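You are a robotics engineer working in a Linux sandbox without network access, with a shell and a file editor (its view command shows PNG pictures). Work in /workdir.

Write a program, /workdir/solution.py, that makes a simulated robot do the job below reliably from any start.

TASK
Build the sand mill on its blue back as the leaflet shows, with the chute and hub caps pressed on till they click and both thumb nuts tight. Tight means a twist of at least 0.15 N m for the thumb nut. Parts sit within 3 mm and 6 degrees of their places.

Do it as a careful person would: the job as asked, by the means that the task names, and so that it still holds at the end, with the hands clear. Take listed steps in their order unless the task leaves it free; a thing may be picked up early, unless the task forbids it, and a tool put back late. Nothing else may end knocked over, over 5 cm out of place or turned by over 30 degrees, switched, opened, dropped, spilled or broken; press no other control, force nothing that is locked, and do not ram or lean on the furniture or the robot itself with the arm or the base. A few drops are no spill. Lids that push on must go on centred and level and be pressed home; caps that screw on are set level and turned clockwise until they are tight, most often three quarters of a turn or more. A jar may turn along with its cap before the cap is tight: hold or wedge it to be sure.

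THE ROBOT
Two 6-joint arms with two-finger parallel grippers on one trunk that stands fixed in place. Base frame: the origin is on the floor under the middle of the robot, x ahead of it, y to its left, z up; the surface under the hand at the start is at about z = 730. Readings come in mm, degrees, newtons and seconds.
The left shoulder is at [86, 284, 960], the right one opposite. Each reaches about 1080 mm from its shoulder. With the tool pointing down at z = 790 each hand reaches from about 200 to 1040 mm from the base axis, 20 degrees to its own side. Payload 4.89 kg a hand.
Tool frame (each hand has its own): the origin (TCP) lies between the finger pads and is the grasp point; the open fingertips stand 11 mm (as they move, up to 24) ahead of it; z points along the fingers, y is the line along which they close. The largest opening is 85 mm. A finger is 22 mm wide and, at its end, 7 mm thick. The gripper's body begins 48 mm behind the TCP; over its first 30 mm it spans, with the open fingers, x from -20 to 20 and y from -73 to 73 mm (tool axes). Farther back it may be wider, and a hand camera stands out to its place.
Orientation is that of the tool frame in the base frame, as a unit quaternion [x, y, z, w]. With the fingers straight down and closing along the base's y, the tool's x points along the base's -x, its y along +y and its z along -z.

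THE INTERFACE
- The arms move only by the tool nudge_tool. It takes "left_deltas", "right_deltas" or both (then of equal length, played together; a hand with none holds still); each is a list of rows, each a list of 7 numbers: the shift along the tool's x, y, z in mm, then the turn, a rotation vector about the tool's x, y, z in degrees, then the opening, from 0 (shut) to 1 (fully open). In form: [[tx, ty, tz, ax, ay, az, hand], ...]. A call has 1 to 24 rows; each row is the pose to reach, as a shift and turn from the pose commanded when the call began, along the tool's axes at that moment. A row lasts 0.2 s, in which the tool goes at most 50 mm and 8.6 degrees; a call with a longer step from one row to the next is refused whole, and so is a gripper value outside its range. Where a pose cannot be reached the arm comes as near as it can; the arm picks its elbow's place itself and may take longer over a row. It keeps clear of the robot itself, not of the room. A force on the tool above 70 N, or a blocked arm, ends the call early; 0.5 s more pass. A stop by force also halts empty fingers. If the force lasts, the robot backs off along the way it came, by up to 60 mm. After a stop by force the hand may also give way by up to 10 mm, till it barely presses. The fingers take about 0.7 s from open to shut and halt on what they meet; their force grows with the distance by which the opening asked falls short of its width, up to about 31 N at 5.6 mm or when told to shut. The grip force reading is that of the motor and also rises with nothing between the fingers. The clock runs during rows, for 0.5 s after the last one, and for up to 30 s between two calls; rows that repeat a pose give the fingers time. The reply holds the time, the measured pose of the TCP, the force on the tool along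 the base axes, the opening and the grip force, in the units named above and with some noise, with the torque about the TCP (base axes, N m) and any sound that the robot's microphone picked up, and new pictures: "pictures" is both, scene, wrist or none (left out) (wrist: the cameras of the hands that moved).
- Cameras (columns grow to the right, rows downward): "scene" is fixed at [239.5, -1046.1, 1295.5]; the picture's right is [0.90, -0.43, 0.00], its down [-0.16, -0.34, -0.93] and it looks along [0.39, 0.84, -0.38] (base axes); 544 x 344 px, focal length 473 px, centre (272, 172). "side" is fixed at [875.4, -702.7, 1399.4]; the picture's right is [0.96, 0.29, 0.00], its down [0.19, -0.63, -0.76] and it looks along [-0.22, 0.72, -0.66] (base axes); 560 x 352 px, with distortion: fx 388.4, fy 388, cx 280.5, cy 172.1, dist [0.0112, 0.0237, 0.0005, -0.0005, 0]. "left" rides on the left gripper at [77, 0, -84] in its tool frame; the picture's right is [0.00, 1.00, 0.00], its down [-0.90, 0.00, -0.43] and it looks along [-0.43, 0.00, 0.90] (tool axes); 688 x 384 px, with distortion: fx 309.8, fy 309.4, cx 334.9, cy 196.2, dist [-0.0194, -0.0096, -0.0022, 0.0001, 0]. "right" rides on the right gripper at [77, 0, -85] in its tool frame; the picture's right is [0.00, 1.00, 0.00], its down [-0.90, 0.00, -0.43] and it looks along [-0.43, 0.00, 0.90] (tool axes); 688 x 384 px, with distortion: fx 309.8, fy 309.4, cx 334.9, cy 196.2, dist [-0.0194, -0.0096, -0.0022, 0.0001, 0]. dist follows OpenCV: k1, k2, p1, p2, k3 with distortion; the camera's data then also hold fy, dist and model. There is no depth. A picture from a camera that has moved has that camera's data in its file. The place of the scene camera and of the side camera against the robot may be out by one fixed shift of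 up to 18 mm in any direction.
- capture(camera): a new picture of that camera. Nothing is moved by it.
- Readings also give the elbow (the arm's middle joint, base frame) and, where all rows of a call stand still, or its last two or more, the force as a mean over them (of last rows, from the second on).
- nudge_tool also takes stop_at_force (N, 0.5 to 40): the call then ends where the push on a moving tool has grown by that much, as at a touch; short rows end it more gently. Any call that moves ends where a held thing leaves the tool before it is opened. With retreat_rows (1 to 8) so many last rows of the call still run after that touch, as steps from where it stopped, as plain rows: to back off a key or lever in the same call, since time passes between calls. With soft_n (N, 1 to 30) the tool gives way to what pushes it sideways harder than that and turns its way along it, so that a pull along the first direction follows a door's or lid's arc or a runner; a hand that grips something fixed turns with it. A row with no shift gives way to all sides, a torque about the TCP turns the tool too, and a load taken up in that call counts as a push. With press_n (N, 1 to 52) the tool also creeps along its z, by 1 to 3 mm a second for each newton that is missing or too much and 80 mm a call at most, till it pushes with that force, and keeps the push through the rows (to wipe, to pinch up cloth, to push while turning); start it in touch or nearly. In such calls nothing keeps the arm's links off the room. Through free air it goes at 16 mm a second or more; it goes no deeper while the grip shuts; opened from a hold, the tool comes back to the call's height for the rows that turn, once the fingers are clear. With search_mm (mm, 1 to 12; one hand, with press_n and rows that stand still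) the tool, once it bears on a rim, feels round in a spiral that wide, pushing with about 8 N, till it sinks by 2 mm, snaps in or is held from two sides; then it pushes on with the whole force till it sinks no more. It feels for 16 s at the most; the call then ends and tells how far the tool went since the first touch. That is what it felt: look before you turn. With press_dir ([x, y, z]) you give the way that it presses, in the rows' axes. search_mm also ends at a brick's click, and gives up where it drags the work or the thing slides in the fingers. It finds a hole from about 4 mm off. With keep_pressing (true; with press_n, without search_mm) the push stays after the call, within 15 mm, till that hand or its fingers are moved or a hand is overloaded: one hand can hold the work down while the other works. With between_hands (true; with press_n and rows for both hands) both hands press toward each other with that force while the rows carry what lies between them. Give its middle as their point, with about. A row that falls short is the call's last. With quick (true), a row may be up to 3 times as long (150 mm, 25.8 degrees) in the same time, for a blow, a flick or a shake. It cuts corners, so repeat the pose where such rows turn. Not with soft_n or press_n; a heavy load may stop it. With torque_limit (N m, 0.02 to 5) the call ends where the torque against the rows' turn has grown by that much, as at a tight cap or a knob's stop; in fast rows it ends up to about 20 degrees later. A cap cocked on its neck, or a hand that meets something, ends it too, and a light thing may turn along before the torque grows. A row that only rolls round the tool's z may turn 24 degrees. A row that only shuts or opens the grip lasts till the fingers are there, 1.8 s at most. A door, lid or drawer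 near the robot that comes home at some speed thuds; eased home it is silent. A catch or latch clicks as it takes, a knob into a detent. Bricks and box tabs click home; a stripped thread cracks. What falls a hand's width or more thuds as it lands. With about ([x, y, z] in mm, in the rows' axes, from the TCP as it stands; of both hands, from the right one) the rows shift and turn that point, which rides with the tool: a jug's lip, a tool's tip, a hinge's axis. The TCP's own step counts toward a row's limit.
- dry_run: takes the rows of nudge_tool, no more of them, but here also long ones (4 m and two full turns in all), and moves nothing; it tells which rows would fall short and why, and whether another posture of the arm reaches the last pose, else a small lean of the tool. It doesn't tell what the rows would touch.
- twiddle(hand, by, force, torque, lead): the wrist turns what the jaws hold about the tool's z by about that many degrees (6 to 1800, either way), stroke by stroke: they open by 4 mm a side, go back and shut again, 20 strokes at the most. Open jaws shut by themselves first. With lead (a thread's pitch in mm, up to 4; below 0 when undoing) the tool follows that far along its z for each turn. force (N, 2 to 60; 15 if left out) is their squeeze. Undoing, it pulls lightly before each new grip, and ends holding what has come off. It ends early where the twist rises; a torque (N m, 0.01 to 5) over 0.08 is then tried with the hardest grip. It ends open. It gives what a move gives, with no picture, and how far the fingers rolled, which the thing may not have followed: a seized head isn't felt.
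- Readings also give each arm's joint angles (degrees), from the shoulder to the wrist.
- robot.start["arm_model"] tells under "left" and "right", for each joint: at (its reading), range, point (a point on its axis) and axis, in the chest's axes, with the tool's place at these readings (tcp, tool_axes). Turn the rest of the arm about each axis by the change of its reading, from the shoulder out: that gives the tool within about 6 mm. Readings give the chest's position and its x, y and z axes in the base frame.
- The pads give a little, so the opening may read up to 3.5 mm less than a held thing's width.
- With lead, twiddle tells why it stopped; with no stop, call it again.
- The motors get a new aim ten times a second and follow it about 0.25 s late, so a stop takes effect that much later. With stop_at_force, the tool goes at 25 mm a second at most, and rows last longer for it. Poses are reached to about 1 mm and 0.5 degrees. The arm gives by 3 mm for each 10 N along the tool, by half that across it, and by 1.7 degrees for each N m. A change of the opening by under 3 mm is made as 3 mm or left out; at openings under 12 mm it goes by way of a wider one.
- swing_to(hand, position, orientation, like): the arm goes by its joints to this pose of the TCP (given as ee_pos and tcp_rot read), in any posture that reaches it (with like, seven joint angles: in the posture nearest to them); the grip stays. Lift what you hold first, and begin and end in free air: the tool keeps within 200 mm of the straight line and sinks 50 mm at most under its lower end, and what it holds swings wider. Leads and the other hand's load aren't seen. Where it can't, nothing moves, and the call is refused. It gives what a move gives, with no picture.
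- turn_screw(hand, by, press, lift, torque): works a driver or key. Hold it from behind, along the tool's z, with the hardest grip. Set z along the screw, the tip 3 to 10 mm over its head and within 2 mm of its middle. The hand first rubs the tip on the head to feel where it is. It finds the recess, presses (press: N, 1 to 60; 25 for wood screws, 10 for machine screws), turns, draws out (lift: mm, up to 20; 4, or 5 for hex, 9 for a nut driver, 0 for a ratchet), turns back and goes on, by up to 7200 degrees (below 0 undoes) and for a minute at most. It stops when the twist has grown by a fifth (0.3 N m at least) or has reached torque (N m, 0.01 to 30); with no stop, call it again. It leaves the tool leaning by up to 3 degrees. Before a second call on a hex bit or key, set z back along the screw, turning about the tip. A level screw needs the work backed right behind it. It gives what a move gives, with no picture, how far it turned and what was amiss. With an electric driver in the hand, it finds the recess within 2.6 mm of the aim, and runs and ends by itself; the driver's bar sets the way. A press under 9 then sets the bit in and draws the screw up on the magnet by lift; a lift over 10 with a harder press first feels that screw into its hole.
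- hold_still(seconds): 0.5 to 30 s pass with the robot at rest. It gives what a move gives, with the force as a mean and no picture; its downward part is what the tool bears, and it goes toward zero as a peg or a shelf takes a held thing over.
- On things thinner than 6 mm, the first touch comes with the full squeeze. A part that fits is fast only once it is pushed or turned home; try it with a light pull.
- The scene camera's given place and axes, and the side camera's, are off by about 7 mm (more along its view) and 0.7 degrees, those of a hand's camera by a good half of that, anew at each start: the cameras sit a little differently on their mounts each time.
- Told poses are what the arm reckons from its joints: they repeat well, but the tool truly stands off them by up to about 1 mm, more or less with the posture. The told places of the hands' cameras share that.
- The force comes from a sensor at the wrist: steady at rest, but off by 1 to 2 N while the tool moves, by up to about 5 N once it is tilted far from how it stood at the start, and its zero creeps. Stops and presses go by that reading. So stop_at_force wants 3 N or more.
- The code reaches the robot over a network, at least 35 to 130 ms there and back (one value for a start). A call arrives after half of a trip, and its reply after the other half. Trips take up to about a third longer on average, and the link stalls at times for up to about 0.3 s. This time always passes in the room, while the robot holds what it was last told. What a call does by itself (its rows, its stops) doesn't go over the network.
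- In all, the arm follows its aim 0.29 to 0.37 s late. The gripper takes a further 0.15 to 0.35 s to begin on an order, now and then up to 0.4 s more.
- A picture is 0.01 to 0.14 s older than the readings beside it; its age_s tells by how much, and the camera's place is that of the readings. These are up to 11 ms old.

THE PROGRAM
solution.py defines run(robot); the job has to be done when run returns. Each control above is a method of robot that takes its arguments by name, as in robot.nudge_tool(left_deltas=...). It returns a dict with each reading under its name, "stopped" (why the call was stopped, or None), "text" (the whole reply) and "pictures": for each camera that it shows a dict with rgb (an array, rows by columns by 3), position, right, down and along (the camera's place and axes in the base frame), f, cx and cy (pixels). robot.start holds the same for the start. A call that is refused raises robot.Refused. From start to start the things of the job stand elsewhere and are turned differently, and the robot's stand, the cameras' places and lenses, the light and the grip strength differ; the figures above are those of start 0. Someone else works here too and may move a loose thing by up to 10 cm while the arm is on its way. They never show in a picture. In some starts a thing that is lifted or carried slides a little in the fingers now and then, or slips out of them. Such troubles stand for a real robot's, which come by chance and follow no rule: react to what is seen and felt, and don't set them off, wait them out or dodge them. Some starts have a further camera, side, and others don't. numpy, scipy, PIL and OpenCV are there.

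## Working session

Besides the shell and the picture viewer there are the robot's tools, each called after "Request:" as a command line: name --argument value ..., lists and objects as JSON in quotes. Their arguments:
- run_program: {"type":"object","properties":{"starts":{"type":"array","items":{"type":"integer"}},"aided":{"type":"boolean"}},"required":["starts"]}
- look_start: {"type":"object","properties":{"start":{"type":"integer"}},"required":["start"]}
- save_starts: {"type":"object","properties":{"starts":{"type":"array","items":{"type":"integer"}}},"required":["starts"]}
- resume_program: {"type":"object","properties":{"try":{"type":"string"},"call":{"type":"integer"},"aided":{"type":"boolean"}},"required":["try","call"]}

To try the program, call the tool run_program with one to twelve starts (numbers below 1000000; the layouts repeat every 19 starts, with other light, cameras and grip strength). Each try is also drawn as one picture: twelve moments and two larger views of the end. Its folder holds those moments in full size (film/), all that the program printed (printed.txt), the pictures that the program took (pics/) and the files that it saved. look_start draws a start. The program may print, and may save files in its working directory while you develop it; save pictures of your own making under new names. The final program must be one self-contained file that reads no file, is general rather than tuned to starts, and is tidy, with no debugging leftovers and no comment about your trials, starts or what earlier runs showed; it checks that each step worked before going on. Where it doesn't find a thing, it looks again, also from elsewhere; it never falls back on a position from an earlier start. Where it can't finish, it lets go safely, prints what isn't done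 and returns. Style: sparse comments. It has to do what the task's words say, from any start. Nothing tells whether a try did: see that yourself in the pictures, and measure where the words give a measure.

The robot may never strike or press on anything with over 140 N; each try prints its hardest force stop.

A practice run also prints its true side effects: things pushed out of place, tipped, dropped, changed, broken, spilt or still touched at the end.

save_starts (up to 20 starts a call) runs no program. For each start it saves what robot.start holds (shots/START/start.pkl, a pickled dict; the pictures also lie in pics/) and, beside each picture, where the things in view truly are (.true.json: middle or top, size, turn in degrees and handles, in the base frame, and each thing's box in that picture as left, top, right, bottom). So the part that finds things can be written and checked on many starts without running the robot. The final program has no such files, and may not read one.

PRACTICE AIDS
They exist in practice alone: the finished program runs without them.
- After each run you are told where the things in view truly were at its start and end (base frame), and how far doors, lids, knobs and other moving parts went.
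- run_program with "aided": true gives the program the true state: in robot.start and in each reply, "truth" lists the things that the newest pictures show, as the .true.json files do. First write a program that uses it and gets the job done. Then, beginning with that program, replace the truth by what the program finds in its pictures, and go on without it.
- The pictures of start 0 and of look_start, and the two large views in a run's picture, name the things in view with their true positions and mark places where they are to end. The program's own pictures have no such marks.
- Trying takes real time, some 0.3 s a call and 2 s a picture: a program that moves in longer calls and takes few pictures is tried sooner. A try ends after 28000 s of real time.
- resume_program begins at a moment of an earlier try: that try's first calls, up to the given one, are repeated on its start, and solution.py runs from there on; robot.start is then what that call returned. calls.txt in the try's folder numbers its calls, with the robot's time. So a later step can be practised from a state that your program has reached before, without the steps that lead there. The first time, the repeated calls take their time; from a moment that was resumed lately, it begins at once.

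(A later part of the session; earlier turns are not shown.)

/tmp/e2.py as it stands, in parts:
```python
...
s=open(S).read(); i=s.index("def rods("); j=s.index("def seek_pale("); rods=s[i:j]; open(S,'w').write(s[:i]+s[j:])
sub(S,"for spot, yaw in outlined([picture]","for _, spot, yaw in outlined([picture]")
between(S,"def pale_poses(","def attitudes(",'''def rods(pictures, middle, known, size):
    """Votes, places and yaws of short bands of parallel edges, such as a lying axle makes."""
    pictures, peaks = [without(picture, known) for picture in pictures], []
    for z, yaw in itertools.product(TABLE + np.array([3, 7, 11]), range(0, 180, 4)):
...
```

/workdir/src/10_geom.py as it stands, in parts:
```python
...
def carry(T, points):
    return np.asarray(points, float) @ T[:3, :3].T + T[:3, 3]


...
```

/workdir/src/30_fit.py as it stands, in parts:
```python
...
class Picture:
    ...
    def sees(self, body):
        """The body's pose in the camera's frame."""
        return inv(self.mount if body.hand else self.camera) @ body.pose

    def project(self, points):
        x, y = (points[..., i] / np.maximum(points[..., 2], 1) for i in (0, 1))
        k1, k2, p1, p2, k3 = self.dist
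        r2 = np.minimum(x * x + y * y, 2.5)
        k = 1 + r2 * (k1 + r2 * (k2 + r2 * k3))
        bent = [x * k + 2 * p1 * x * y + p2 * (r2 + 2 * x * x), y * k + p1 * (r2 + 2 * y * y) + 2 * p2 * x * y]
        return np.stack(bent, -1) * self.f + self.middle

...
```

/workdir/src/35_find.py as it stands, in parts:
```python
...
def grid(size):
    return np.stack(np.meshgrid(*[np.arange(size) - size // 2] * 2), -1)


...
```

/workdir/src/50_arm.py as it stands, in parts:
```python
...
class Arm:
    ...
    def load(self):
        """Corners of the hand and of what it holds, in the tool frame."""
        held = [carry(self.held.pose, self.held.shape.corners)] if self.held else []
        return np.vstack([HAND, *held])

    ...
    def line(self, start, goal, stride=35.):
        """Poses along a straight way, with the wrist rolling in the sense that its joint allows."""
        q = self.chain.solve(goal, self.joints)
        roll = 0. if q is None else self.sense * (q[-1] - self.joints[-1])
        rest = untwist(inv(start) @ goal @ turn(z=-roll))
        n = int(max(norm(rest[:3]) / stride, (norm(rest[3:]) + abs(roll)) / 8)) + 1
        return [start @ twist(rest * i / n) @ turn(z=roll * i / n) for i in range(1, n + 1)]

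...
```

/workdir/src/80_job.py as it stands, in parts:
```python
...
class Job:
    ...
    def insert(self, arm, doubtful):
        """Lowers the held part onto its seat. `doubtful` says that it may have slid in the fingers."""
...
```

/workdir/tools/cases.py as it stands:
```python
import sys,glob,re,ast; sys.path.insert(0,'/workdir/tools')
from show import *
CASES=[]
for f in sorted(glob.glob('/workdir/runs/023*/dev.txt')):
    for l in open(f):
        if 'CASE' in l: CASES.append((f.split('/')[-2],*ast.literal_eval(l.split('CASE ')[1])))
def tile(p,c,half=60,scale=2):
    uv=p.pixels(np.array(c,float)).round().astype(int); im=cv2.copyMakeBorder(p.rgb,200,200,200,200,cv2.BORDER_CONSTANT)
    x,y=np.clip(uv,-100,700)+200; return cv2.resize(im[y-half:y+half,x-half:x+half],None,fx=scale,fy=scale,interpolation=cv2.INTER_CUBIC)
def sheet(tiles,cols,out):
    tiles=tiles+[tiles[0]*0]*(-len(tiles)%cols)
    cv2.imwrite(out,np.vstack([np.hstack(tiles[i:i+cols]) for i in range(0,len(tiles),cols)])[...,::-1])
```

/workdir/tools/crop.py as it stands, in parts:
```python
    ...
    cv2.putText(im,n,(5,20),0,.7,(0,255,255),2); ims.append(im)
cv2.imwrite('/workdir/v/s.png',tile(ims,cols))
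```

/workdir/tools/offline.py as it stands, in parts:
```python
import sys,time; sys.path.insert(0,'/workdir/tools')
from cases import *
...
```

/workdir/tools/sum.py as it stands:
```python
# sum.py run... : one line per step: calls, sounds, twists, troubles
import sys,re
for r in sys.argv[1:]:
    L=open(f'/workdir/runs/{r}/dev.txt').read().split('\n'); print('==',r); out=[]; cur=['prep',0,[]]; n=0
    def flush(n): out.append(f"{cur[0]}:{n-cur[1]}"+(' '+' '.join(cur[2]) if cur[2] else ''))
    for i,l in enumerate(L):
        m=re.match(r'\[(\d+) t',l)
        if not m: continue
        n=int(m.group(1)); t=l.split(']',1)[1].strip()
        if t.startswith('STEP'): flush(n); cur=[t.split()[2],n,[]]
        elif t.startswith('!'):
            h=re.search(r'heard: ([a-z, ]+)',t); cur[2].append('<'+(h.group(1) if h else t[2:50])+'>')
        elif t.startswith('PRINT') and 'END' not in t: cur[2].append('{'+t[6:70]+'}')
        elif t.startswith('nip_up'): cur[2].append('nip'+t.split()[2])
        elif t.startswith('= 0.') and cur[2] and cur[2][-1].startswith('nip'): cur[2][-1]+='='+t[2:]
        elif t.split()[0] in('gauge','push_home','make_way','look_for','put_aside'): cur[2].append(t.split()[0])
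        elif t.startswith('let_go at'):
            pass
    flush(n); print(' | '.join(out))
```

```bash
cd /workdir; python3 tools/sum.py 032_start233 032_start246 032_start231; awk '/STEP 7/{p=1} p' runs/032_start235/dev.txt | sed 's/ t[0-9]* r[0-9]*\]/]/; s/  */ /g' | cut -c1-150 | head -34; echo; awk '/STEP 2/{p=1} p' runs/032_start231/dev.txt | sed 's/ t[0-9]* r[0-9]*\]/]/; s/  */ /g' | grep -v "fit line_up\|fit fit_back"| cut -c1-130 | head -100
```

```text
== 032_start233
prep:43 | axle:22 | axle:22 | axle:22 | chute:26 <snap> | wheel:23 | wheel:22 | wheel:22 | hopper:23 | foot:28 | bar:22 | nut:76 | nut:126 nip5=0.27 nip5=0.29 | cap:25 <snap> | cap:24 <snap> | cap:28 <snap>
== 032_start246
prep:43 | axle:22 | axle:22 | axle:22 | chute:26 <snap> | wheel:23 | wheel:22 | wheel:22 | hopper:23 | foot:22 | bar:22 | nut:78 | nut:126 nip5=0.32 nip5=0.28 | cap:25 <snap> | cap:24 <snap> | cap:28 <snap>
== 032_start231
prep:33 | axle:22 | axle:22 | axle:75 gauge {Trying again: the axle did not go onto its seat.} | axle:43 gauge {Trying again: the axle is not on its seat.} | axle:194 look_for look_for look_for look_for {Gave up: the axle was not found. Not done: axle, chute, wheel, w}
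[230] STEP 7 hopper orange
[230] plan r hopper 15.4 lean 6 head -18/-123 goal lean 0 w76 1.7s
[230] inspect r hopper[ 957.6 -259.7 734. 81.6] [ 961.4 -261.8 768.6 171.6]
[233] fit shows p70 hopper [ 0.5 -0.7 0. 0. 0. 0.2] s0.86 l0.85 
[233] fit trace_rim p70 rim [ 0.8 -0.1 0. 0. 0. -0.1] s0.83 
[233] = True
[233] make_way hopper[ 958.4 -259.3 734. 81.7] [737.3 186.6 735. 8.8]
[233] put_aside hopper[ 958.4 -259.3 734. 81.7] ([900.8 420.7 734. 0. ] [905.3 421.9 734. 30. ] [909.8 429.7 734. 90. ] [908.6 434.2 734. 120. ])
[233] = False
[233] put_aside foot[ 874. -221.8 734. -92. ] ([ 837.8 -198.5 734. 60. ] [ 840.8 -203.9 734. 180. ] [ 842.6 -197.2 734. -30. ] [ 837.3 -200.3 734. 90.
[233] plan r foot 1.2 lean 0 head 74/12 goal lean 0 w4.8 0.1s
[233] inspect r foot[ 874. -221.8 734. -92. ] [ 862.5 -221.4 780.8 0. ]
[235] fit shows p71 foot [-0.6 0.3 0. 0. 0. 0.1] s0.96 l0.71 
[235] fit trace_rim p71 rim [-0.7 0.3 0. 0. 0. 0.1] s0.78 
[235] = True
[235] plan r foot 1.2 lean 0 head 74/12 goal lean 0 w4.8 0.0s
[235] reach_for r foot[ 874.3 -221.2 734. -91.9] [ 862.7 -220.8 780.8 0. ] 20
[238] fit shows p72 foot [ 0.1 0.1 0. 0. 0. -0.1] s0.97 l0.71 
[239] = True
[241] set_down r [ 812.6 -173.4 734. -150. ]
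[244] ~inhand p73 mill foot [ 1.2 -7.5 26.1] tilt 0 believed [-0. -8. 26.5] 0
[244] held p73 [ 0.7 0.2 -1. 0.1 -0.2 0.2] s0.89/232 l0.72 w4.9
[246] let_go at [ 18.8 -279.1 4.8 -0.1 -0.1 -158.5]
[248] = True
[248] make_way hopper[ 958.4 -259.3 734. 81.7] [737.3 186.6 735. 8.8]
[248] put_aside hopper[ 958.4 -259.3 734. 81.7] ([900.8 420.7 734. 0. ] [905.3 421.9 734. 30. ] [909.8 429.7 734. 90. ] [908.6 434.2 734. 120. ])
[248] = False
[251] ~true p74 mill foot [811.0, -170.0, 754.0] yaw -149.0 tilt 0 [734.0, 775.0]
[251] fit trace_rim p74 rim [ 0.1 -0.3 0. 0. 0. -0.1] s0.70 
[251] fit shows p74 hopper [-0.2 -0.3 0. 0. 0. 0.2] s0.82 l0.87 
[251] PRINT Trying again: the hopper cannot be taken to its place.
[251] recover False
[253] STEP 7 hopper orange
[253] plan r hopper inf None 3.0s

[77] STEP 2 axle None
[77] plan l axle 0.2 lean 0 head -6/6 goal lean 0 w6 0.1s
[77] inspect l stand[272.3 685.8 734. 135.1] [272.3 685.8 788.8 0. ]
[79] fit shows p27 stand [-1.1 4.5 0. 0. 0. 0. ] s0.78 
[79] fit trace_rim p27 rim [-0.2 0.1 0. 0. 0. -0.1] s0.82 
[79] = True
[79] plan l axle 0.2 lean 0 head -6/6 goal lean 0 w6 0.1s
[79] reach_for l stand[269.9 681.9 734. 135.1] [269.9 681.9 788.8 33.7] 22
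[82] fit shows p28 stand [ 0.2 0.1 0. 0. 0. -0. ] s0.84 
[83] = True
[88] ~inhand p29 steel axle [ 0.5 0.2 28.2] tilt 0 believed [ 0. 0. 29.] 0
[88] held p29 [-0.4 0.1 -0.4 -0. 0. -0. ] s0.78/49 w6.0
[91] ~inhand p30 steel axle [ 0.1 -0.3 42.7] tilt 1 believed [-0.4 0.1 28.7] 0
[91] held p30 [ 0.4 0. 0.4 -0. -0. 0. ] s0.69/51 w6.0
[93] ~inhand p31 steel axle [ 0.4 0.4 42.7] tilt 0 believed [-0. 0.1 29. ] 1
[93] held p31 [ 0.4 -0.1 0.2 0. 0. 0. ] s0.67/48 w6.0
[96] ~inhand p32 steel axle [ 0.6 -0.3 40.5] tilt 2 believed [ 0.4 -0. 29.3] 0
[96] held p32 [-0.4 0.2 -0.2 -0. 0. -0. ] s0.70/53 w6.0
[97] gauge l
[102] press 3 0 -> z810.1 j6 -8.3 F[-0.4 -0.2 2.6] Tz 0.02 w6.0 
[106] ~true p33 sand mill back [553.0, 452.0, 762.0] yaw 85.0 tilt 0 [730.0, 794.0]
[106] ~inhand p33 steel axle [ 1. -0.7 41.3] tilt 2 believed [ 0. 0. 41.4] 0
[106] held p33 [-0.5 0.2 -0.3 -0. -0. -0. ] s0.89/76 w6.0
[108] ~inhand p34 steel axle [ 0.7 -0.2 40.7] tilt 2 believed [-0.5 0.2 41.1] 0
[108] held p34 [-0. 0. -0. -0. 0. 0.] s0.92/76 w6.0
[111] ~inhand p35 steel axle [ 1.6 -0.1 40.9] tilt 3 believed [-0.5 0.2 41.1] 0
[111] held p35 [ 0. -0. 0. 0. -0. 0.] s0.87/76 w6.0
[114] ~inhand p36 steel axle [ 1.4 -0.3 40.5] tilt 3 believed [-0.5 0.1 41.1] 0
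[114] held p36 [-0.1 0.1 -0.1 -0. 0. -0. ] s0.92/78 w6.0
[117] ~inhand p37 steel axle [ 1.8 0.4 40.9] tilt 4 believed [-0.6 0.2 41. ] 0
[117] held p37 [ 0.2 -0. 0.1 0. -0. 0. ] s0.89/76 w6.0
[120] ~inhand p38 steel axle [ 2. 0. 40.9] tilt 4 believed [-0.4 0.2 41.2] 0
[120] held p38 [-0.1 0. -0.1 -0. 0. -0. ] s0.86/77 w6.0
[123] ~inhand p39 steel axle [ 2.2 -0.4 41. ] tilt 4 believed [-0.5 0.2 41.1] 0
[123] held p39 [ 0. 0. 0. -0. -0. 0.] s0.89/79 w6.0
[126] ~inhand p40 steel axle [ 2.1 -0.4 40.5] tilt 4 believed [-0.5 0.2 41.1] 0
[126] held p40 [ 0.2 -0.1 0.1 0. -0. 0. ] s0.83/76 w6.0
[129] ~inhand p41 steel axle [ 2.3 -0.1 40.7] tilt 6 believed [-0.3 0.2 41.2] 0
[129] held p41 [ 0.1 0. 0. 0. 0. -0. ] s0.83/77 w6.0
[132] ~inhand p42 steel axle [ 1.6 0. 40.9] tilt 5 believed [-0.3 0.2 41.2] 0
[132] held p42 [ 0.2 0. 0.1 -0. -0. 0. ] s0.81/78 w6.0
[135] ~inhand p43 steel axle [ 2.4 0.3 40.8] tilt 6 believed [-0.1 0.2 41.3] 0
[135] held p43 [-0. -0. -0. 0. -0. -0.] s0.72/78 w6.0
[138] ~inhand p44 steel axle [ 2.6 -0.3 40.9] tilt 6 believed [-0.1 0.2 41.3] 0
[138] held p44 [ 0.2 0.1 0.1 -0. 0. 0. ] s0.76/80 w6.0
[141] ~inhand p45 steel axle [ 2.4 0.2 40.7] tilt 7 believed [ 0.1 0.2 41.4] 0
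[141] held p45 [ 0.3 -0.1 0.1 0. 0. -0. ] s0.82/79 w6.0
[144] ~inhand p46 steel axle [ 2.4 -0.6 41.2] tilt 7 believed [ 0.4 0.2 41.5] 0
[144] held p46 [ 0. 0. -0. -0. 0. -0.] s0.77/79 w6.0
[147] ~inhand p47 steel axle [ 2.7 -0.3 40.8] tilt 7 believed [ 0.4 0.2 41.5] 0
[147] held p47 [-0. 0. 0. 0. -0. 0.] s0.79/80 w6.0
[148] PRINT Trying again: the axle did not go onto its seat.
[148] recover False
[152] STEP 2 axle None
[154] ~inhand p48 steel axle [ 2.7 -0.2 40.5] tilt 7 believed [ 0.4 0.2 41.6] 0
[154] held p48 [ 0. -0.3 -0. 0. 0. -0. ] s0.57/72 w6.0
[155] gauge l
[159] press 3 0 -> z809.5 j6 -8.5 F[-0.6 0.1 2.6] Tz 0.02 w6.0 
[163] ~inhand p49 steel axle [ 3.7 -0.4 41.1] tilt 8 believed [ 0. 0. 40.8] 0
[163] held p49 [-0.5 0.2 -0.3 -0. 0. 0. ] s0.73/75 w6.0
[166] ~inhand p50 steel axle [ 3.5 -0.6 40.4] tilt 9 believed [-0.5 0.2 40.5] 0
[166] held p50 [ 0.2 0. 0.1 -0. -0. -0. ] s0.72/76 w6.0
[169] ~inhand p51 steel axle [ 3.8 -0.6 40.7] tilt 9 believed [-0.2 0.2 40.6] 0
[169] held p51 [ 0.4 -0. 0.2 0. -0. 0. ] s0.78/77 w6.0
[171] ~inhand p52 steel axle [ 3.6 0.1 40.5] tilt 9 believed [ 0.2 0.2 40.8] 0
[171] held p52 [-0.1 -0. -0. 0. 0. -0. ] s0.71/76 w6.0
[174] ~inhand p53 steel axle [ 3.3 -0.1 40.4] tilt 10 believed [ 0.2 0.1 40.8] 0
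[174] held p53 [-0.3 0. -0.2 -0. 0. -0. ] s0.77/77 w6.0
[177] ~inhand p54 steel axle [ 3.9 -0.1 40.3] tilt 10 believed [-0.2 0.2 40.6] 0
[177] held p54 [ 0.4 -0.1 0.2 0. -0. 0. ] s0.72/76 w6.0
[180] ~inhand p55 steel axle [ 3.9 0.1 40.2] tilt 12 believed [ 0.2 0.1 40.8] 0
[180] held p55 [ 0. 0. 0. -0. 0. -0.] s0.83/77 w6.0
[183] ~inhand p56 steel axle [ 4. -0.7 40.3] tilt 11 believed [ 0.2 0.2 40.8] 0
[183] held p56 [ 0. -0. 0. 0. -0. 0.] s0.79/76 w6.0
[186] ~inhand p57 steel axle [ 4.4 -0.3 40. ] tilt 12 believed [ 0.3 0.1 40.9] 0
[186] held p57 [-0.1 0.1 -0. -0. -0. -0. ] s0.77/79 w6.0
[186] let_go at [ 11.1 -63.9 4.4 -0.2 0.2 15. ]
[188] confirm axle[619.2 458.2 734.4 99.8]
[191] ~true p58 steel axle [631.0, 461.0, 745.0] yaw -74.0 tilt 108 [734.0, 757.0]
[191] fit confirm p58 axle [-0.1 -0.3 0. 0.1 -0. -0. ] s0.21 seat error [-0.1 -0.3 0. 0.1 -0. -0. ]
[193] fit confirm p59 axle [-0. 0. 0. -0. -0. 0.] s0.00 seat error [-0. 0. 0. -0. -0. -0.]
[193] lose axle[621.4 458.4 735. 99.7]
[193] = False
[193] PRINT Trying again: the axle is not on its seat.
[193] recover False
[195] STEP 2 axle None
[195] confirm axle[621.4 458.4 735. 99.7]
[198] fit confirm p60 axle [-0.1 -0.2 -0. 0.1 -0. 0. ] s0.11 seat error [-0.1 -0.2 -0. 0.1 -0. 0. ]
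[200] fit confirm p61 axle [-0. 0. -0. -0. -0. 0.] s0.02 seat error [-0. 0. -0. -0. -0. 0.]
[200] lose axle[621.5 458.6 735. 99.7]
[200] = False
[200] look_for axle None [621.5 458.6 760.7]
[204] missing [('axle', None)]
[211] fit locate p66 axle [778.5 614.6 733.1 0. 0. 0. ] s0.16 
[211] locate 0.37 axle [778.5 614.6 758.9] tilt 0
[218] fit locate p69 axle [658.4 287.5 732.7 0. 0. 0. ] s0.23 
[218] locate 0.64 axle [712.7 296.8 733. ] tilt 90
[225] fit locate p72 axle [768.9 318.3 733.1 0. 0. -0. ] s0.26 
[225] locate 0.61 axle [785. 391.7 733. ] tilt 90
[232] fit locate p75 axle [761.4 267.2 732.5 0. 0. -0. ] s0.20 
```

```bash
cd /workdir && cat > /tmp/a.py <<'E'
import sys; sys.path.insert(0,'/workdir/tools')
from offline import *
from data import tile as grid
run=sys.argv[1]; ims=[]
for n in map(int,sys.argv[2:]):
    p,T=load(run,n); S=5; im=cv2.resize(p.rgb[...,::-1],None,fx=S,fy=S,interpolation=cv2.INTER_CUBIC); a=[t for t in T if t.hand][0]
    for z in (0,51.5):
        u=(p.project(carry(p.sees(a),[[0,0,z]]))[0]+.5)*S; cv2.line(im,(int(u[0])-60,int(u[1])),(int(u[0])-40,int(u[1])),(0,255,255),1)
    u=int(p.project(carry(p.sees(a),[[0,0,25]]))[0][0]*S); im=im[160*S:290*S,u-100:u+100].copy(); cv2.putText(im,str(n),(5,20),0,.7,(0,255,255),2); ims.append(im)
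cv2.imwrite('/workdir/v/s.png',grid(ims,8))
E
python3 /tmp/a.py 032_start231 17 18 19 23 24 29 30 31 32 33 34 35 38 42 48 56; sed -n '/^90 /,/^112 /p' runs/032_start231/calls_dev.txt | cut -c1-150
```

```text
90 t171.7 l 16r [ 0.  0. 67.  0. -0.  0.  0.] {'stop_at_force': 5} -> [622.1, 459.1, 803.7] F[0.0, 0.6, 3.4] T[-0.09, 0.0, 0.01] w6.0 j6 -7.8 
92 t173.1 l 3r [0.1 0.2 0.3 0.1 0.  0.  0. ] {'stop_at_force': 5} -> [621.6, 459.1, 803.7] F[-0.3, 0.1, 2.9] T[-0.08, 0.01, 0.0] w6.0 j6 -8.1 
94 t174.6 l 3r [-0.4 -0.1  1.8 -0.  -0.   0.   0. ]  -> [622.0, 459.3, 803.6] F[-0.4, -0.3, 7.7] T[-0.02, 0.03, 0.0] w6.0 j6 -8.1 
95 t175.6 l 8r [-0.1 -0.2 16.6 -0.4 -0.2  0.1  0. ] {'stop_at_force': 5} -> [622.5, 459.2, 802.5] F[0.5, 0.4, 0.0] T[-0.08, 0.08, 0.0] w6.0 j6 -7.8 st
97 t177.1 l 3r [-0.   0.  -0.3 -0.  -0.  -0.   0. ]  -> [621.6, 458.7, 804.0] F[-0.1, 0.3, 0.0] T[-0.06, 0.0, -0.03] w6.0 j6 -7.8 
98 t178.6 l 4r [ -0.2   0.3 -67.    0.    0.   -0.    0. ]  -> [621.7, 458.7, 870.6] F[-0.2, 0.4, -0.8] T[-0.06, -0.01, -0.01] w6.0 j6 -7.8 
99 t179.8 l 2r [-0.5  5.1  0.4  0.2  0.1  0.   0. ]  -> [621.4, 463.4, 870.3] F[-0.4, 0.2, -0.3] T[-0.03, -0.08, 0.02] w6.0 j6 -8.2 
100 t184.1 l 18r [-0.   0.1 53.5  0.1  0.   0.   0. ] {'stop_at_force': 4} -> [621.7, 463.7, 816.5] F[-0.4, 0.2, -0.2] T[-0.03, -0.06, 0.02] w6.0 j6 -
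101 t185.5 l 10r [-0.   0.1 26.7  0.1  0.1  0.   0. ] {'stop_at_force': 4} -> [622.3, 463.8, 810.1] F[0.0, -0.4, 0.8] T[0.03, -0.05, 0.03] w6.0 j6 -8.
102 t187.3 l 5r [0. 0. 0. 0. 0. 0. 0.] {'press_n': 3} -> [622.2, 463.7, 810.1] F[-0.5, -0.2, 2.8] T[-0.01, -0.04, 0.02] w6.0 j6 -8.3 
103 t188.4 l 2r [ 0.   0.  -1.3 -0.   0.  -0.   0. ]  -> [622.2, 463.7, 810.1] F[-0.4, 0.0, 0.3] T[-0.03, -0.06, 0.03] w6.0 j6 -8.3 
104 t189.7 l 3r [  0.1   0.  -12.   -0.   -0.    0.    0. ]  -> [622.0, 463.5, 822.3] F[0.0, 0.1, -0.5] T[-0.02, 0.01, 0.02] w6.0 j6 -8.3 
105 t191.2 l 4r [ 1.7 -4.4  7.1  0.  -0.3  0.1  0. ] {'stop_at_force': 5} -> [620.6, 460.0, 815.3] F[-0.4, 0.2, -0.1] T[-0.04, -0.03, 0.01] w6.0 j6 -8
107 t192.8 l 3r [ 1.3 -0.7  0.3 -0.1  0.1 -0.1  0. ] {'stop_at_force': 5} -> [619.4, 458.5, 814.7] F[-0.4, 0.3, -0.4] T[-0.04, -0.05, 0.01] w6.0 j6 -8
109 t194.2 l 3r [ 0.  -0.1  2.  -0.   0.1 -0.1  0. ]  -> [619.5, 458.2, 812.8] F[-0.1, 0.2, 0.3] T[-0.04, 0.01, 0.01] w6.0 j6 -8.1 
110 t195.7 l 8r [-0.  0. 14.  0.  0. -0.  0.] {'stop_at_force': 5} -> [619.4, 458.4, 809.9] F[0.7, 0.1, 0.9] T[-0.05, 0.04, 0.02] w6.0 j6 -8.1 stopped
112 t197.2 l 3r [-0.  -0.  -4.9  0.   0.   0.   0. ]  -> [619.2, 458.4, 814.9] F[-0.2, 0.6, -0.6] T[-0.1, -0.02, 0.0] w6.0 j6 -8.0 
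```

View /workdir/v/s.png

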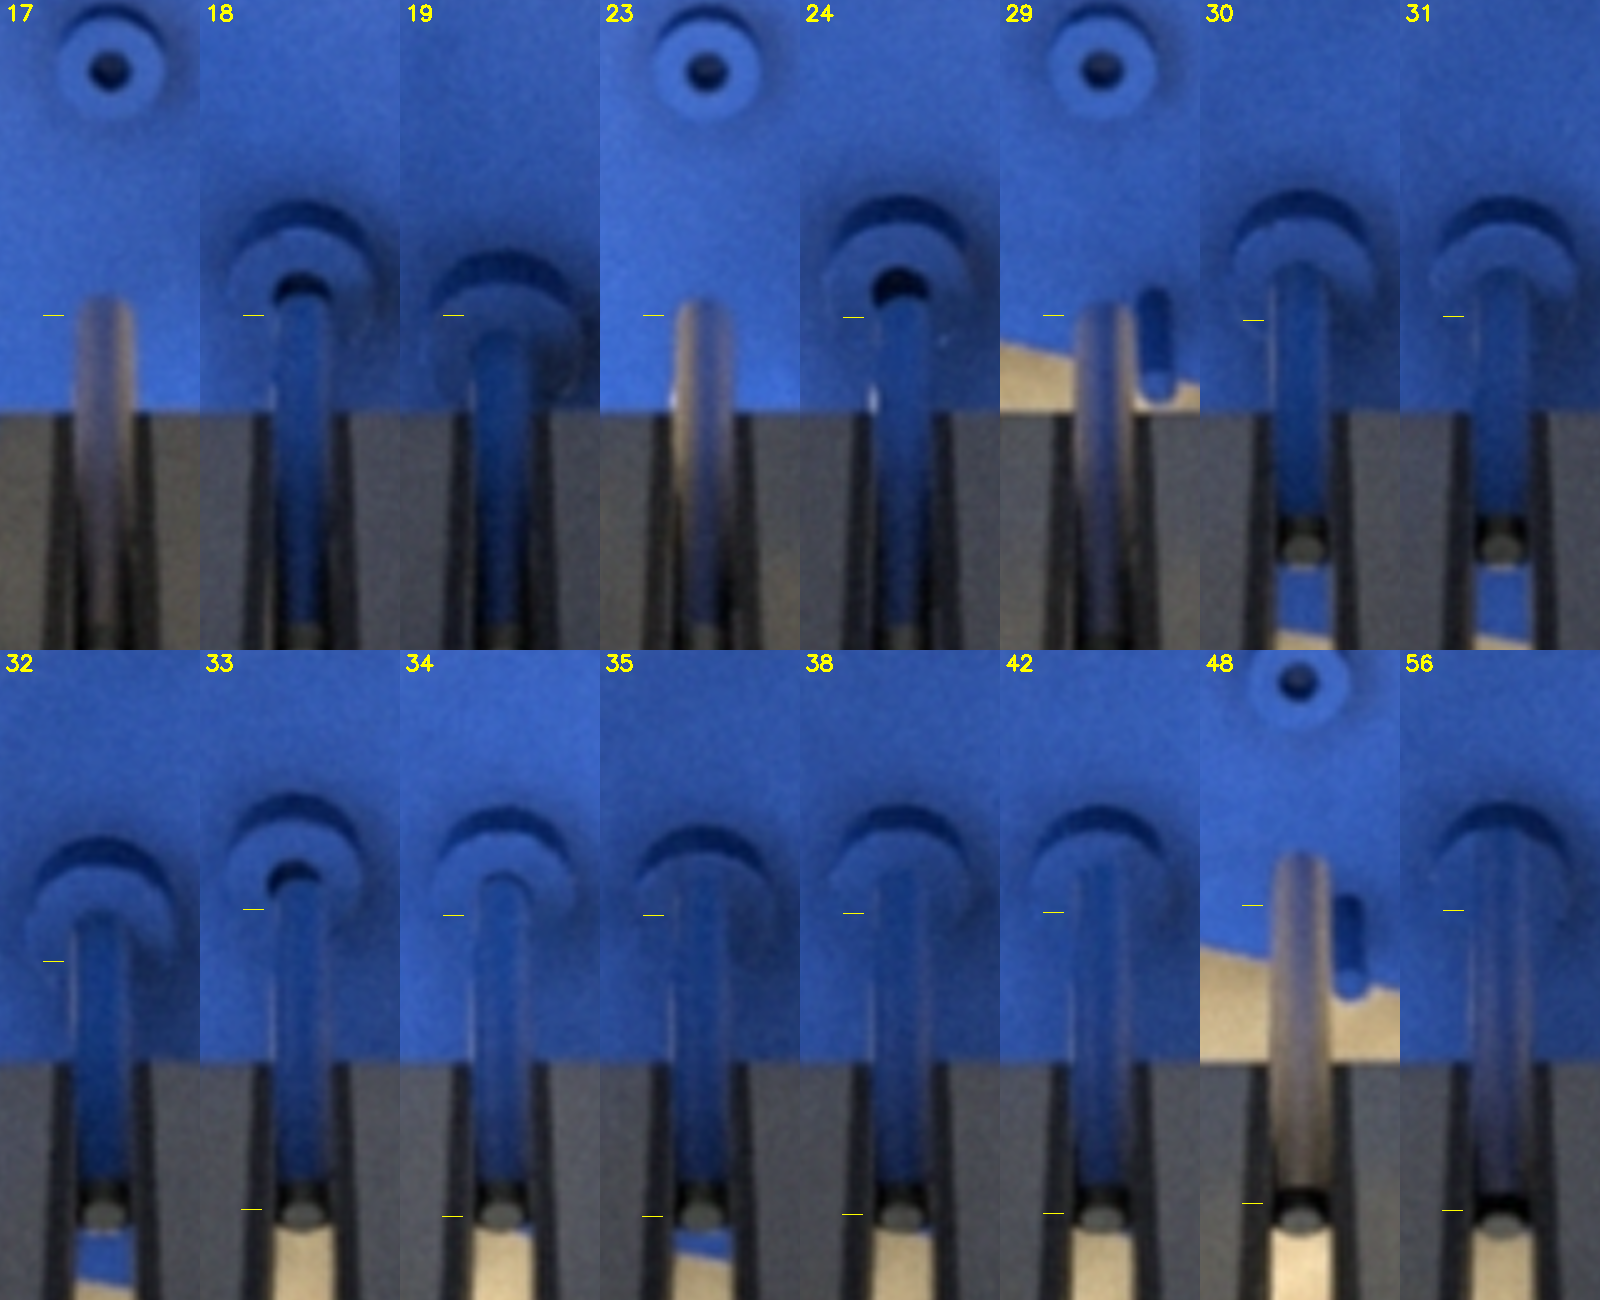

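```bash
cd /workdir; wc -l src/*.py; cat src/70_plan.py
```

```text
   230 src/10_geom.py
   203 src/20_parts.py
   183 src/30_fit.py
   418 src/35_find.py
   231 src/50_arm.py
   255 src/60_bench.py
   231 src/70_plan.py
   758 src/80_job.py
  2509 total


# Planning.

DROP = 6  # how high over the floor a tumbled part may be when the fingers touch down


def overhead(tool, load):
    """The pose raised so far that the load (points in the tool frame) passes over everything."""
    return shift(z=max(0, OVERHEAD - carry(tool, load)[:, 2].min())) @ tool


def awkwardness(arm, tool):
    heading = wrap(yaw_of(tool @ inv(DOWN)) - arm.facing(tool[:3, 3]))
    return tilt_of(tool @ DOWN) / 6 + abs(heading) / 70


def fingertips(tool, opening):
    return carry(tool, [(0, side * (opening / 2 + 4), fingertip(opening)) for side in (1, -1)])


def shyness(bench, tool, hold):
    """A cost for putting the fingertips where a grip has just failed."""
    return 12 * np.sqrt(sum(max(0, 1 - norm(fingertips(tool, hold.opening) - tip).min() / 20) for tip in bench.tried))


def cheapest(choices, extra, bound=np.inf):
    """The least total of a known cost and a further one, which is worked out only where it can matter."""
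    best = bound, None
    for cost, choice in sorted(choices, key=lambda c: c[0]):
        if cost >= best[0]:
            break
        more, result = extra(choice, best[0] - cost)
        if cost + more < best[0]:
            best = cost + more, result
    return (np.inf, None) if best[1] is None else best


def way_in(tool):
    """The steepest way up in the plane of the fingers, for each mm of height."""
    way = UP - tool[:3, 1] * tool[2, 1]
    return way / way[2]


def usual_grips(part):
    """For a part that stands upright: costs, the hand's poses, its grips and their holds."""
    tip = shift(z=fingertip(HOLDS[part.kind].width))
    for askew in (0, 6, -6)[:1 if part.kind in PERIOD else 3]:
        swing = tip @ turn(x=askew) @ inv(tip)
        for cost, grip, hold in grips(part.kind):
            tool = part.pose @ grip @ swing
            if tool[2, 2] < -.65 and abs(tool[2, 1]) < .2:
                yield cost + abs(askew), tool, grip, hold


def spare_grips(bench, part, goal):
    """Likewise for a tumbled part, with the fingertips over the floor both where it lies and at the goal."""
    clearance = .3 if part.kind == 'axle' else 1.
    floors = [bench.floor(carry(pose, part.shape.centre)) + clearance for pose in (part.pose, goal)]
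    poses = spun(part.pose, part.kind, PERIOD.get(part.kind))
    poses += [pose @ FLIPS[part.kind] for pose in poses if part.kind in FLIPS]
    for pose, hold, side in itertools.product(poses, SPARE_HOLDS[part.kind], (0, 180)):
        tips = np.vstack([s.corners for opening in (hold.width, hold.opening) for s in whole_hand(opening).solids[:2]])
        for pivot in (place @ turn(z=side) for place in hold.places):
            up = (pose @ pivot)[2, :3]
            if abs(up[1]) > .55 or abs((goal @ pivot)[2, 1]) > .1:
                continue
            for lean, aside in itertools.product(range(-60, 61, 10), range(-9, 10, 3)):
                grip = pivot @ turn(y=bearing(up[::-2]) + lean) @ DOWN @ shift(aside, 0, 5 - fingertip(hold.width))
                if (goal @ grip)[2, 2] > -.3:
                    continue
                least = max((carry(tool, tips)[:, 2].min() - floor) / tool[2, 2]
                            for tool, floor in zip((pose @ grip, goal @ grip), floors))
                for short in {max(least, 0), max(least, 2.5)}:
                    margin, drawn = min(5 - short, 11 - abs(aside)), grip @ shift(z=-short)
                    if margin > 1.4:
                        yield 20 / margin + 20 * abs(up[1]), pose @ drawn, drawn, hold


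def gets_round(bench, part, tool, hold, skins):
    """Whether the open fingers can come down round a tumbled part, and then shut on nothing but its hold."""
    own = carry(part.pose, part.shape.skin)
    return (whole_hand(hold.width + 2).gap(carry(inv(tool), own)).min() > 0 and
            all(bench.room(shift(*height * way_in(tool)) @ tool, hold.opening, np.r_[own, skins]) > .8
                for height in (0, 8, 16, 28)))


def plan_grip(bench, arm, part, goals, bound):
    """The cost, and the hand's pose for taking the part, its grip and hold, and the goal that suits that grip."""
    skins, known = bench.skins(part), {}
    skins = skins[np.min([norm(skins - pose[:3, 3]) for pose in [part.pose] + goals[::6]], 0) < 330]

    def tightness(tool, grip, hold, bound):
        key = hold, *np.round(10 * tool[:3] + .01).flat
        if key not in known:
            room = min(bench.room(tool, opening, skins) for opening in (hold.opening, hold.width))
            known[key] = [25 / min(room, 7) - 25 / 7 if room > .8 else np.inf, None]
        cost, reached = known[key]
        if cost < bound and reached is None:
            load = np.vstack([HAND, carry(inv(grip), part.shape.corners)])
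            reached = known[key][1] = (arm.reaches(tool) and bench.admits(arm, tool)
                                       and arm.reaches(overhead(tool, load)))
        return cost if reached else np.inf

    def placing(grip, hold, bound):
        tools = [(goal, goal @ grip) for goal in goals]
        return cheapest([(awkwardness(arm, tool), (goal, tool)) for goal, tool in tools
                         if part.tumbled or tool[2, 2] < -.45],
                        lambda choice, left: (tightness(choice[1], grip, hold, 3 * left) / 3, choice[0]), bound)

    def taking(choice, bound):
        tool, grip, hold = choice
        cost = tightness(tool, grip, hold, bound)
        if cost >= bound or part.tumbled and not gets_round(bench, part, tool, hold, skins):
            return np.inf, None
        more, goal = placing(grip, hold, bound - cost)
        return np.inf if goal is None else cost + more, (*choice, goal)

    choices = spare_grips(bench, part, goals[0]) if part.tumbled else usual_grips(part)
    return cheapest([(cost + awkwardness(arm, tool) + shyness(bench, tool, hold), (tool, grip, hold))
                     for cost, tool, grip, hold in choices], taking, bound)


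def bearing_on(bench, arm, part, leans):
    """Costs and poses in which the shut fingertips bear on the top of the part."""
    top, skins = carry(part.pose, part.shape.high * UP), bench.skins(part)
    skins = skins[norm(skins - top) > 20]
    tips = [(x, y, fingertip(0)) for x in (-11, 11) for y in (-7.5, 7.5)]
    for lean, aside, heading in itertools.product(leans, range(-75, 76, 25), (0, 90, -90, 150, -150)):
        tool = turn(z=arm.facing(top) + aside) @ turn(y=-lean) @ turn(z=heading) @ DOWN
        corners = carry(tool, tips)
        tool[:3, 3] = top - corners[corners[:, 2] < corners[:, 2].min() + 1].mean(0)
        if arm.reaches(tool) and arm.reaches(overhead(tool, arm.load)) and bench.room(tool, 0, skins) > 4:
            yield lean / 10 + abs(heading) / 200, tool


def plan_rest(bench, arm, nut, busy):
    """Poses in which the arm bears on the nut, clear of the other arm's bulk; the best first."""
    found = []
    for cost, tool in bearing_on(bench, arm, nut, (15, 30, 45, 60)):
        balls = arm.bulk(tool)
        gap = (norm(balls[:, None, :3] - busy[:, :3]) - balls[:, 3:] - busy[:, 3]).min()
        if gap > 25:
            found.append((cost - min(gap, 80) / 5, tool))
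    return [tool for _, tool in sorted(found, key=lambda f: f[0])]


def spun(pose, kind, step=15):
    """The pose, and for a round part all its turns."""
    return [pose @ turn(z=yaw) for yaw in range(0, 360, step if kind in PERIOD else 360)]


def spread_out(poses, points):
    """Points of the back at each of the poses (x, y, yaw)."""
    c, s = np.cos(np.radians(poses[:, 2:])), np.sin(np.radians(poses[:, 2:]))
    x, y = np.array(points, float)[:, :2].T
    return np.stack([poses[:, :1] + c * x - s * y, poses[:, 1:2] + s * x + c * y], -1)


def strain(bench, arms, poses):
    """How far beyond easy reach the seats lie, for the arms that get at their parts; a nut takes both arms."""
    total, nuts = np.zeros(len(poses)), []
    for kind, colour, seat in STEPS:
        seats = spread_out(poses, [carry(seat, HOLDS[kind].places[0][:3])])[:, 0]
        worst = np.zeros(len(poses))
        for part in bench.supply(kind, colour):
            nearest = min(arm.distance(part.centre) for arm in arms)
            able = [arm for arm in arms if arm.distance(part.centre) <= max(nearest, 880)]
            worst = np.maximum(worst, np.min([arm.distance(seats) for arm in able], 0) - 875)
        total += worst * (.15 if kind in ('axle', 'wheel', 'cap') else .5)
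        if kind == 'nut':
            nuts.append([arm.distance(seats) for arm in arms])
    nuts = np.array(nuts)
    turning, holding = 3 * np.maximum(nuts - 870, 0), np.clip(nuts[::-1, ::-1] - 1020, 0, 150) / 2
    return total + (turning + holding).min(1).sum(0)


def plan_site(bench, arms):
    """The poses through which to slide the back so that the arms reach all its seats, and the parts in its way."""
    here = np.r_[bench.back.pose[:2, 3], yaw_of(bench.back.pose)]
    moves = np.array(list(itertools.product(range(-240, 241, 12), range(-180, 181, 12), range(-110, 111, 10))))
    gaps, plate = bench.open_ground(), bench.back.shape.solids[0]
    outline = np.vstack([plate.outline, plate.rim(16)[0]])
    parts = [t for t in bench.movable if bench.floor(t.centre) == TABLE]
    edge, trays = gaps(spread_out(here[None], outline)).min(-1)[:, 0]

    def sliding(move, bound):
        poses = here + np.linspace(0, 1, 25)[1:, None] * move
        last = gaps(spread_out(poses[-1:], outline)).min(-1)[:, 0]
        cost = 1.5 * max(0, 35 - last[0]) + max(0, 30 - last[1])
        if last.min() < 12 or cost > bound:
            return np.inf, None
        swept = spread_out(poses, outline)
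        if (gaps(swept).min((1, 2)) < [min(edge, 10), min(trays, 12)]).any():
            return np.inf, None
        blocking = [t for t in parts if norm(swept - t.centre[:2]).min() < t.shape.size + 10]
        return cost + 30 * len(blocking), ([flat(x, y, TABLE, yaw) for x, y, yaw in poses], blocking)

    staying = strain(bench, arms, here[None])[0] + 3 * max(0, 25 - edge)
    costs = strain(bench, arms, here + moves) + 8 + norm(moves[:, :2]) / 25 + abs(moves[:, 2]) / 12
    return cheapest(zip(costs, moves), sliding, staying)[1] or ([], [])


def rests(part):
    """Ways up to set a part down; for a tumbled one at last much as it lies, but with a hold level."""
    yield from RESTS[part.kind] if part.tumbled else [turn()]
    for hold in SPARE_HOLDS[part.kind] * part.tumbled:
        line = (part.pose @ hold.places[0])[:3, 1]
        if abs(line[2]) < .55:
            yield turn(y=np.degrees(np.arcsin(line[2]))) @ turn(z=-bearing(line)) @ frame(R=part.pose[:3, :3])


def free_spots(bench, part, arm, avoid, rest=np.eye(4)):
    """Poses where the part would rest that way up, clear of all else and of those points, handy for that arm."""
    skins, gaps, spots = cKDTree(np.vstack([bench.skins(part), avoid])[:, :2]), bench.open_ground(), []
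    turned = [resting(part.shape, rest, (0, 0, DROP * part.tumbled), yaw) for yaw in range(0, 360, 30)]
    if rest[2, 2] < .5:  # a part on its side is taken from the top's end, which has to face the arm
        turned = [pose for pose in turned if abs(wrap(bearing(-pose[:2, 2]) - arm.facing(part.centre))) < 62]
    outlines = np.array([carry(pose, part.shape.skin[::7]) for pose in turned])
    for x, y in itertools.product(range(-420, 421, 30), repeat=2):
        spot = bench.back.pose[:3, 3] + [x, y, 0]
        spot[2] = bench.floor(spot)
        if (not 350 < arm.distance(spot) < 860 or not bench.within(spot, 80) or skins.query(spot[:2])[0] < 10
                or spot[2] == TABLE + PLATE):
            continue
        rooms = skins.query((spot + outlines)[..., :2])[0].min(1)
        if spot[2] == TABLE:
            rooms = np.minimum(rooms, gaps(spot + outlines)[0].min(1) - 15) - 5
        spots += [(norm(spot - part.centre) / 25 - min(room, 30 + 20 * part.tumbled), shift(*spot) @ pose)
                  for room, pose in zip(rooms, turned) if room > 8 and norm(spot - part.centre) > 40]
    return [pose for _, pose in sorted(spots, key=lambda s: s[0])[:60]]
```

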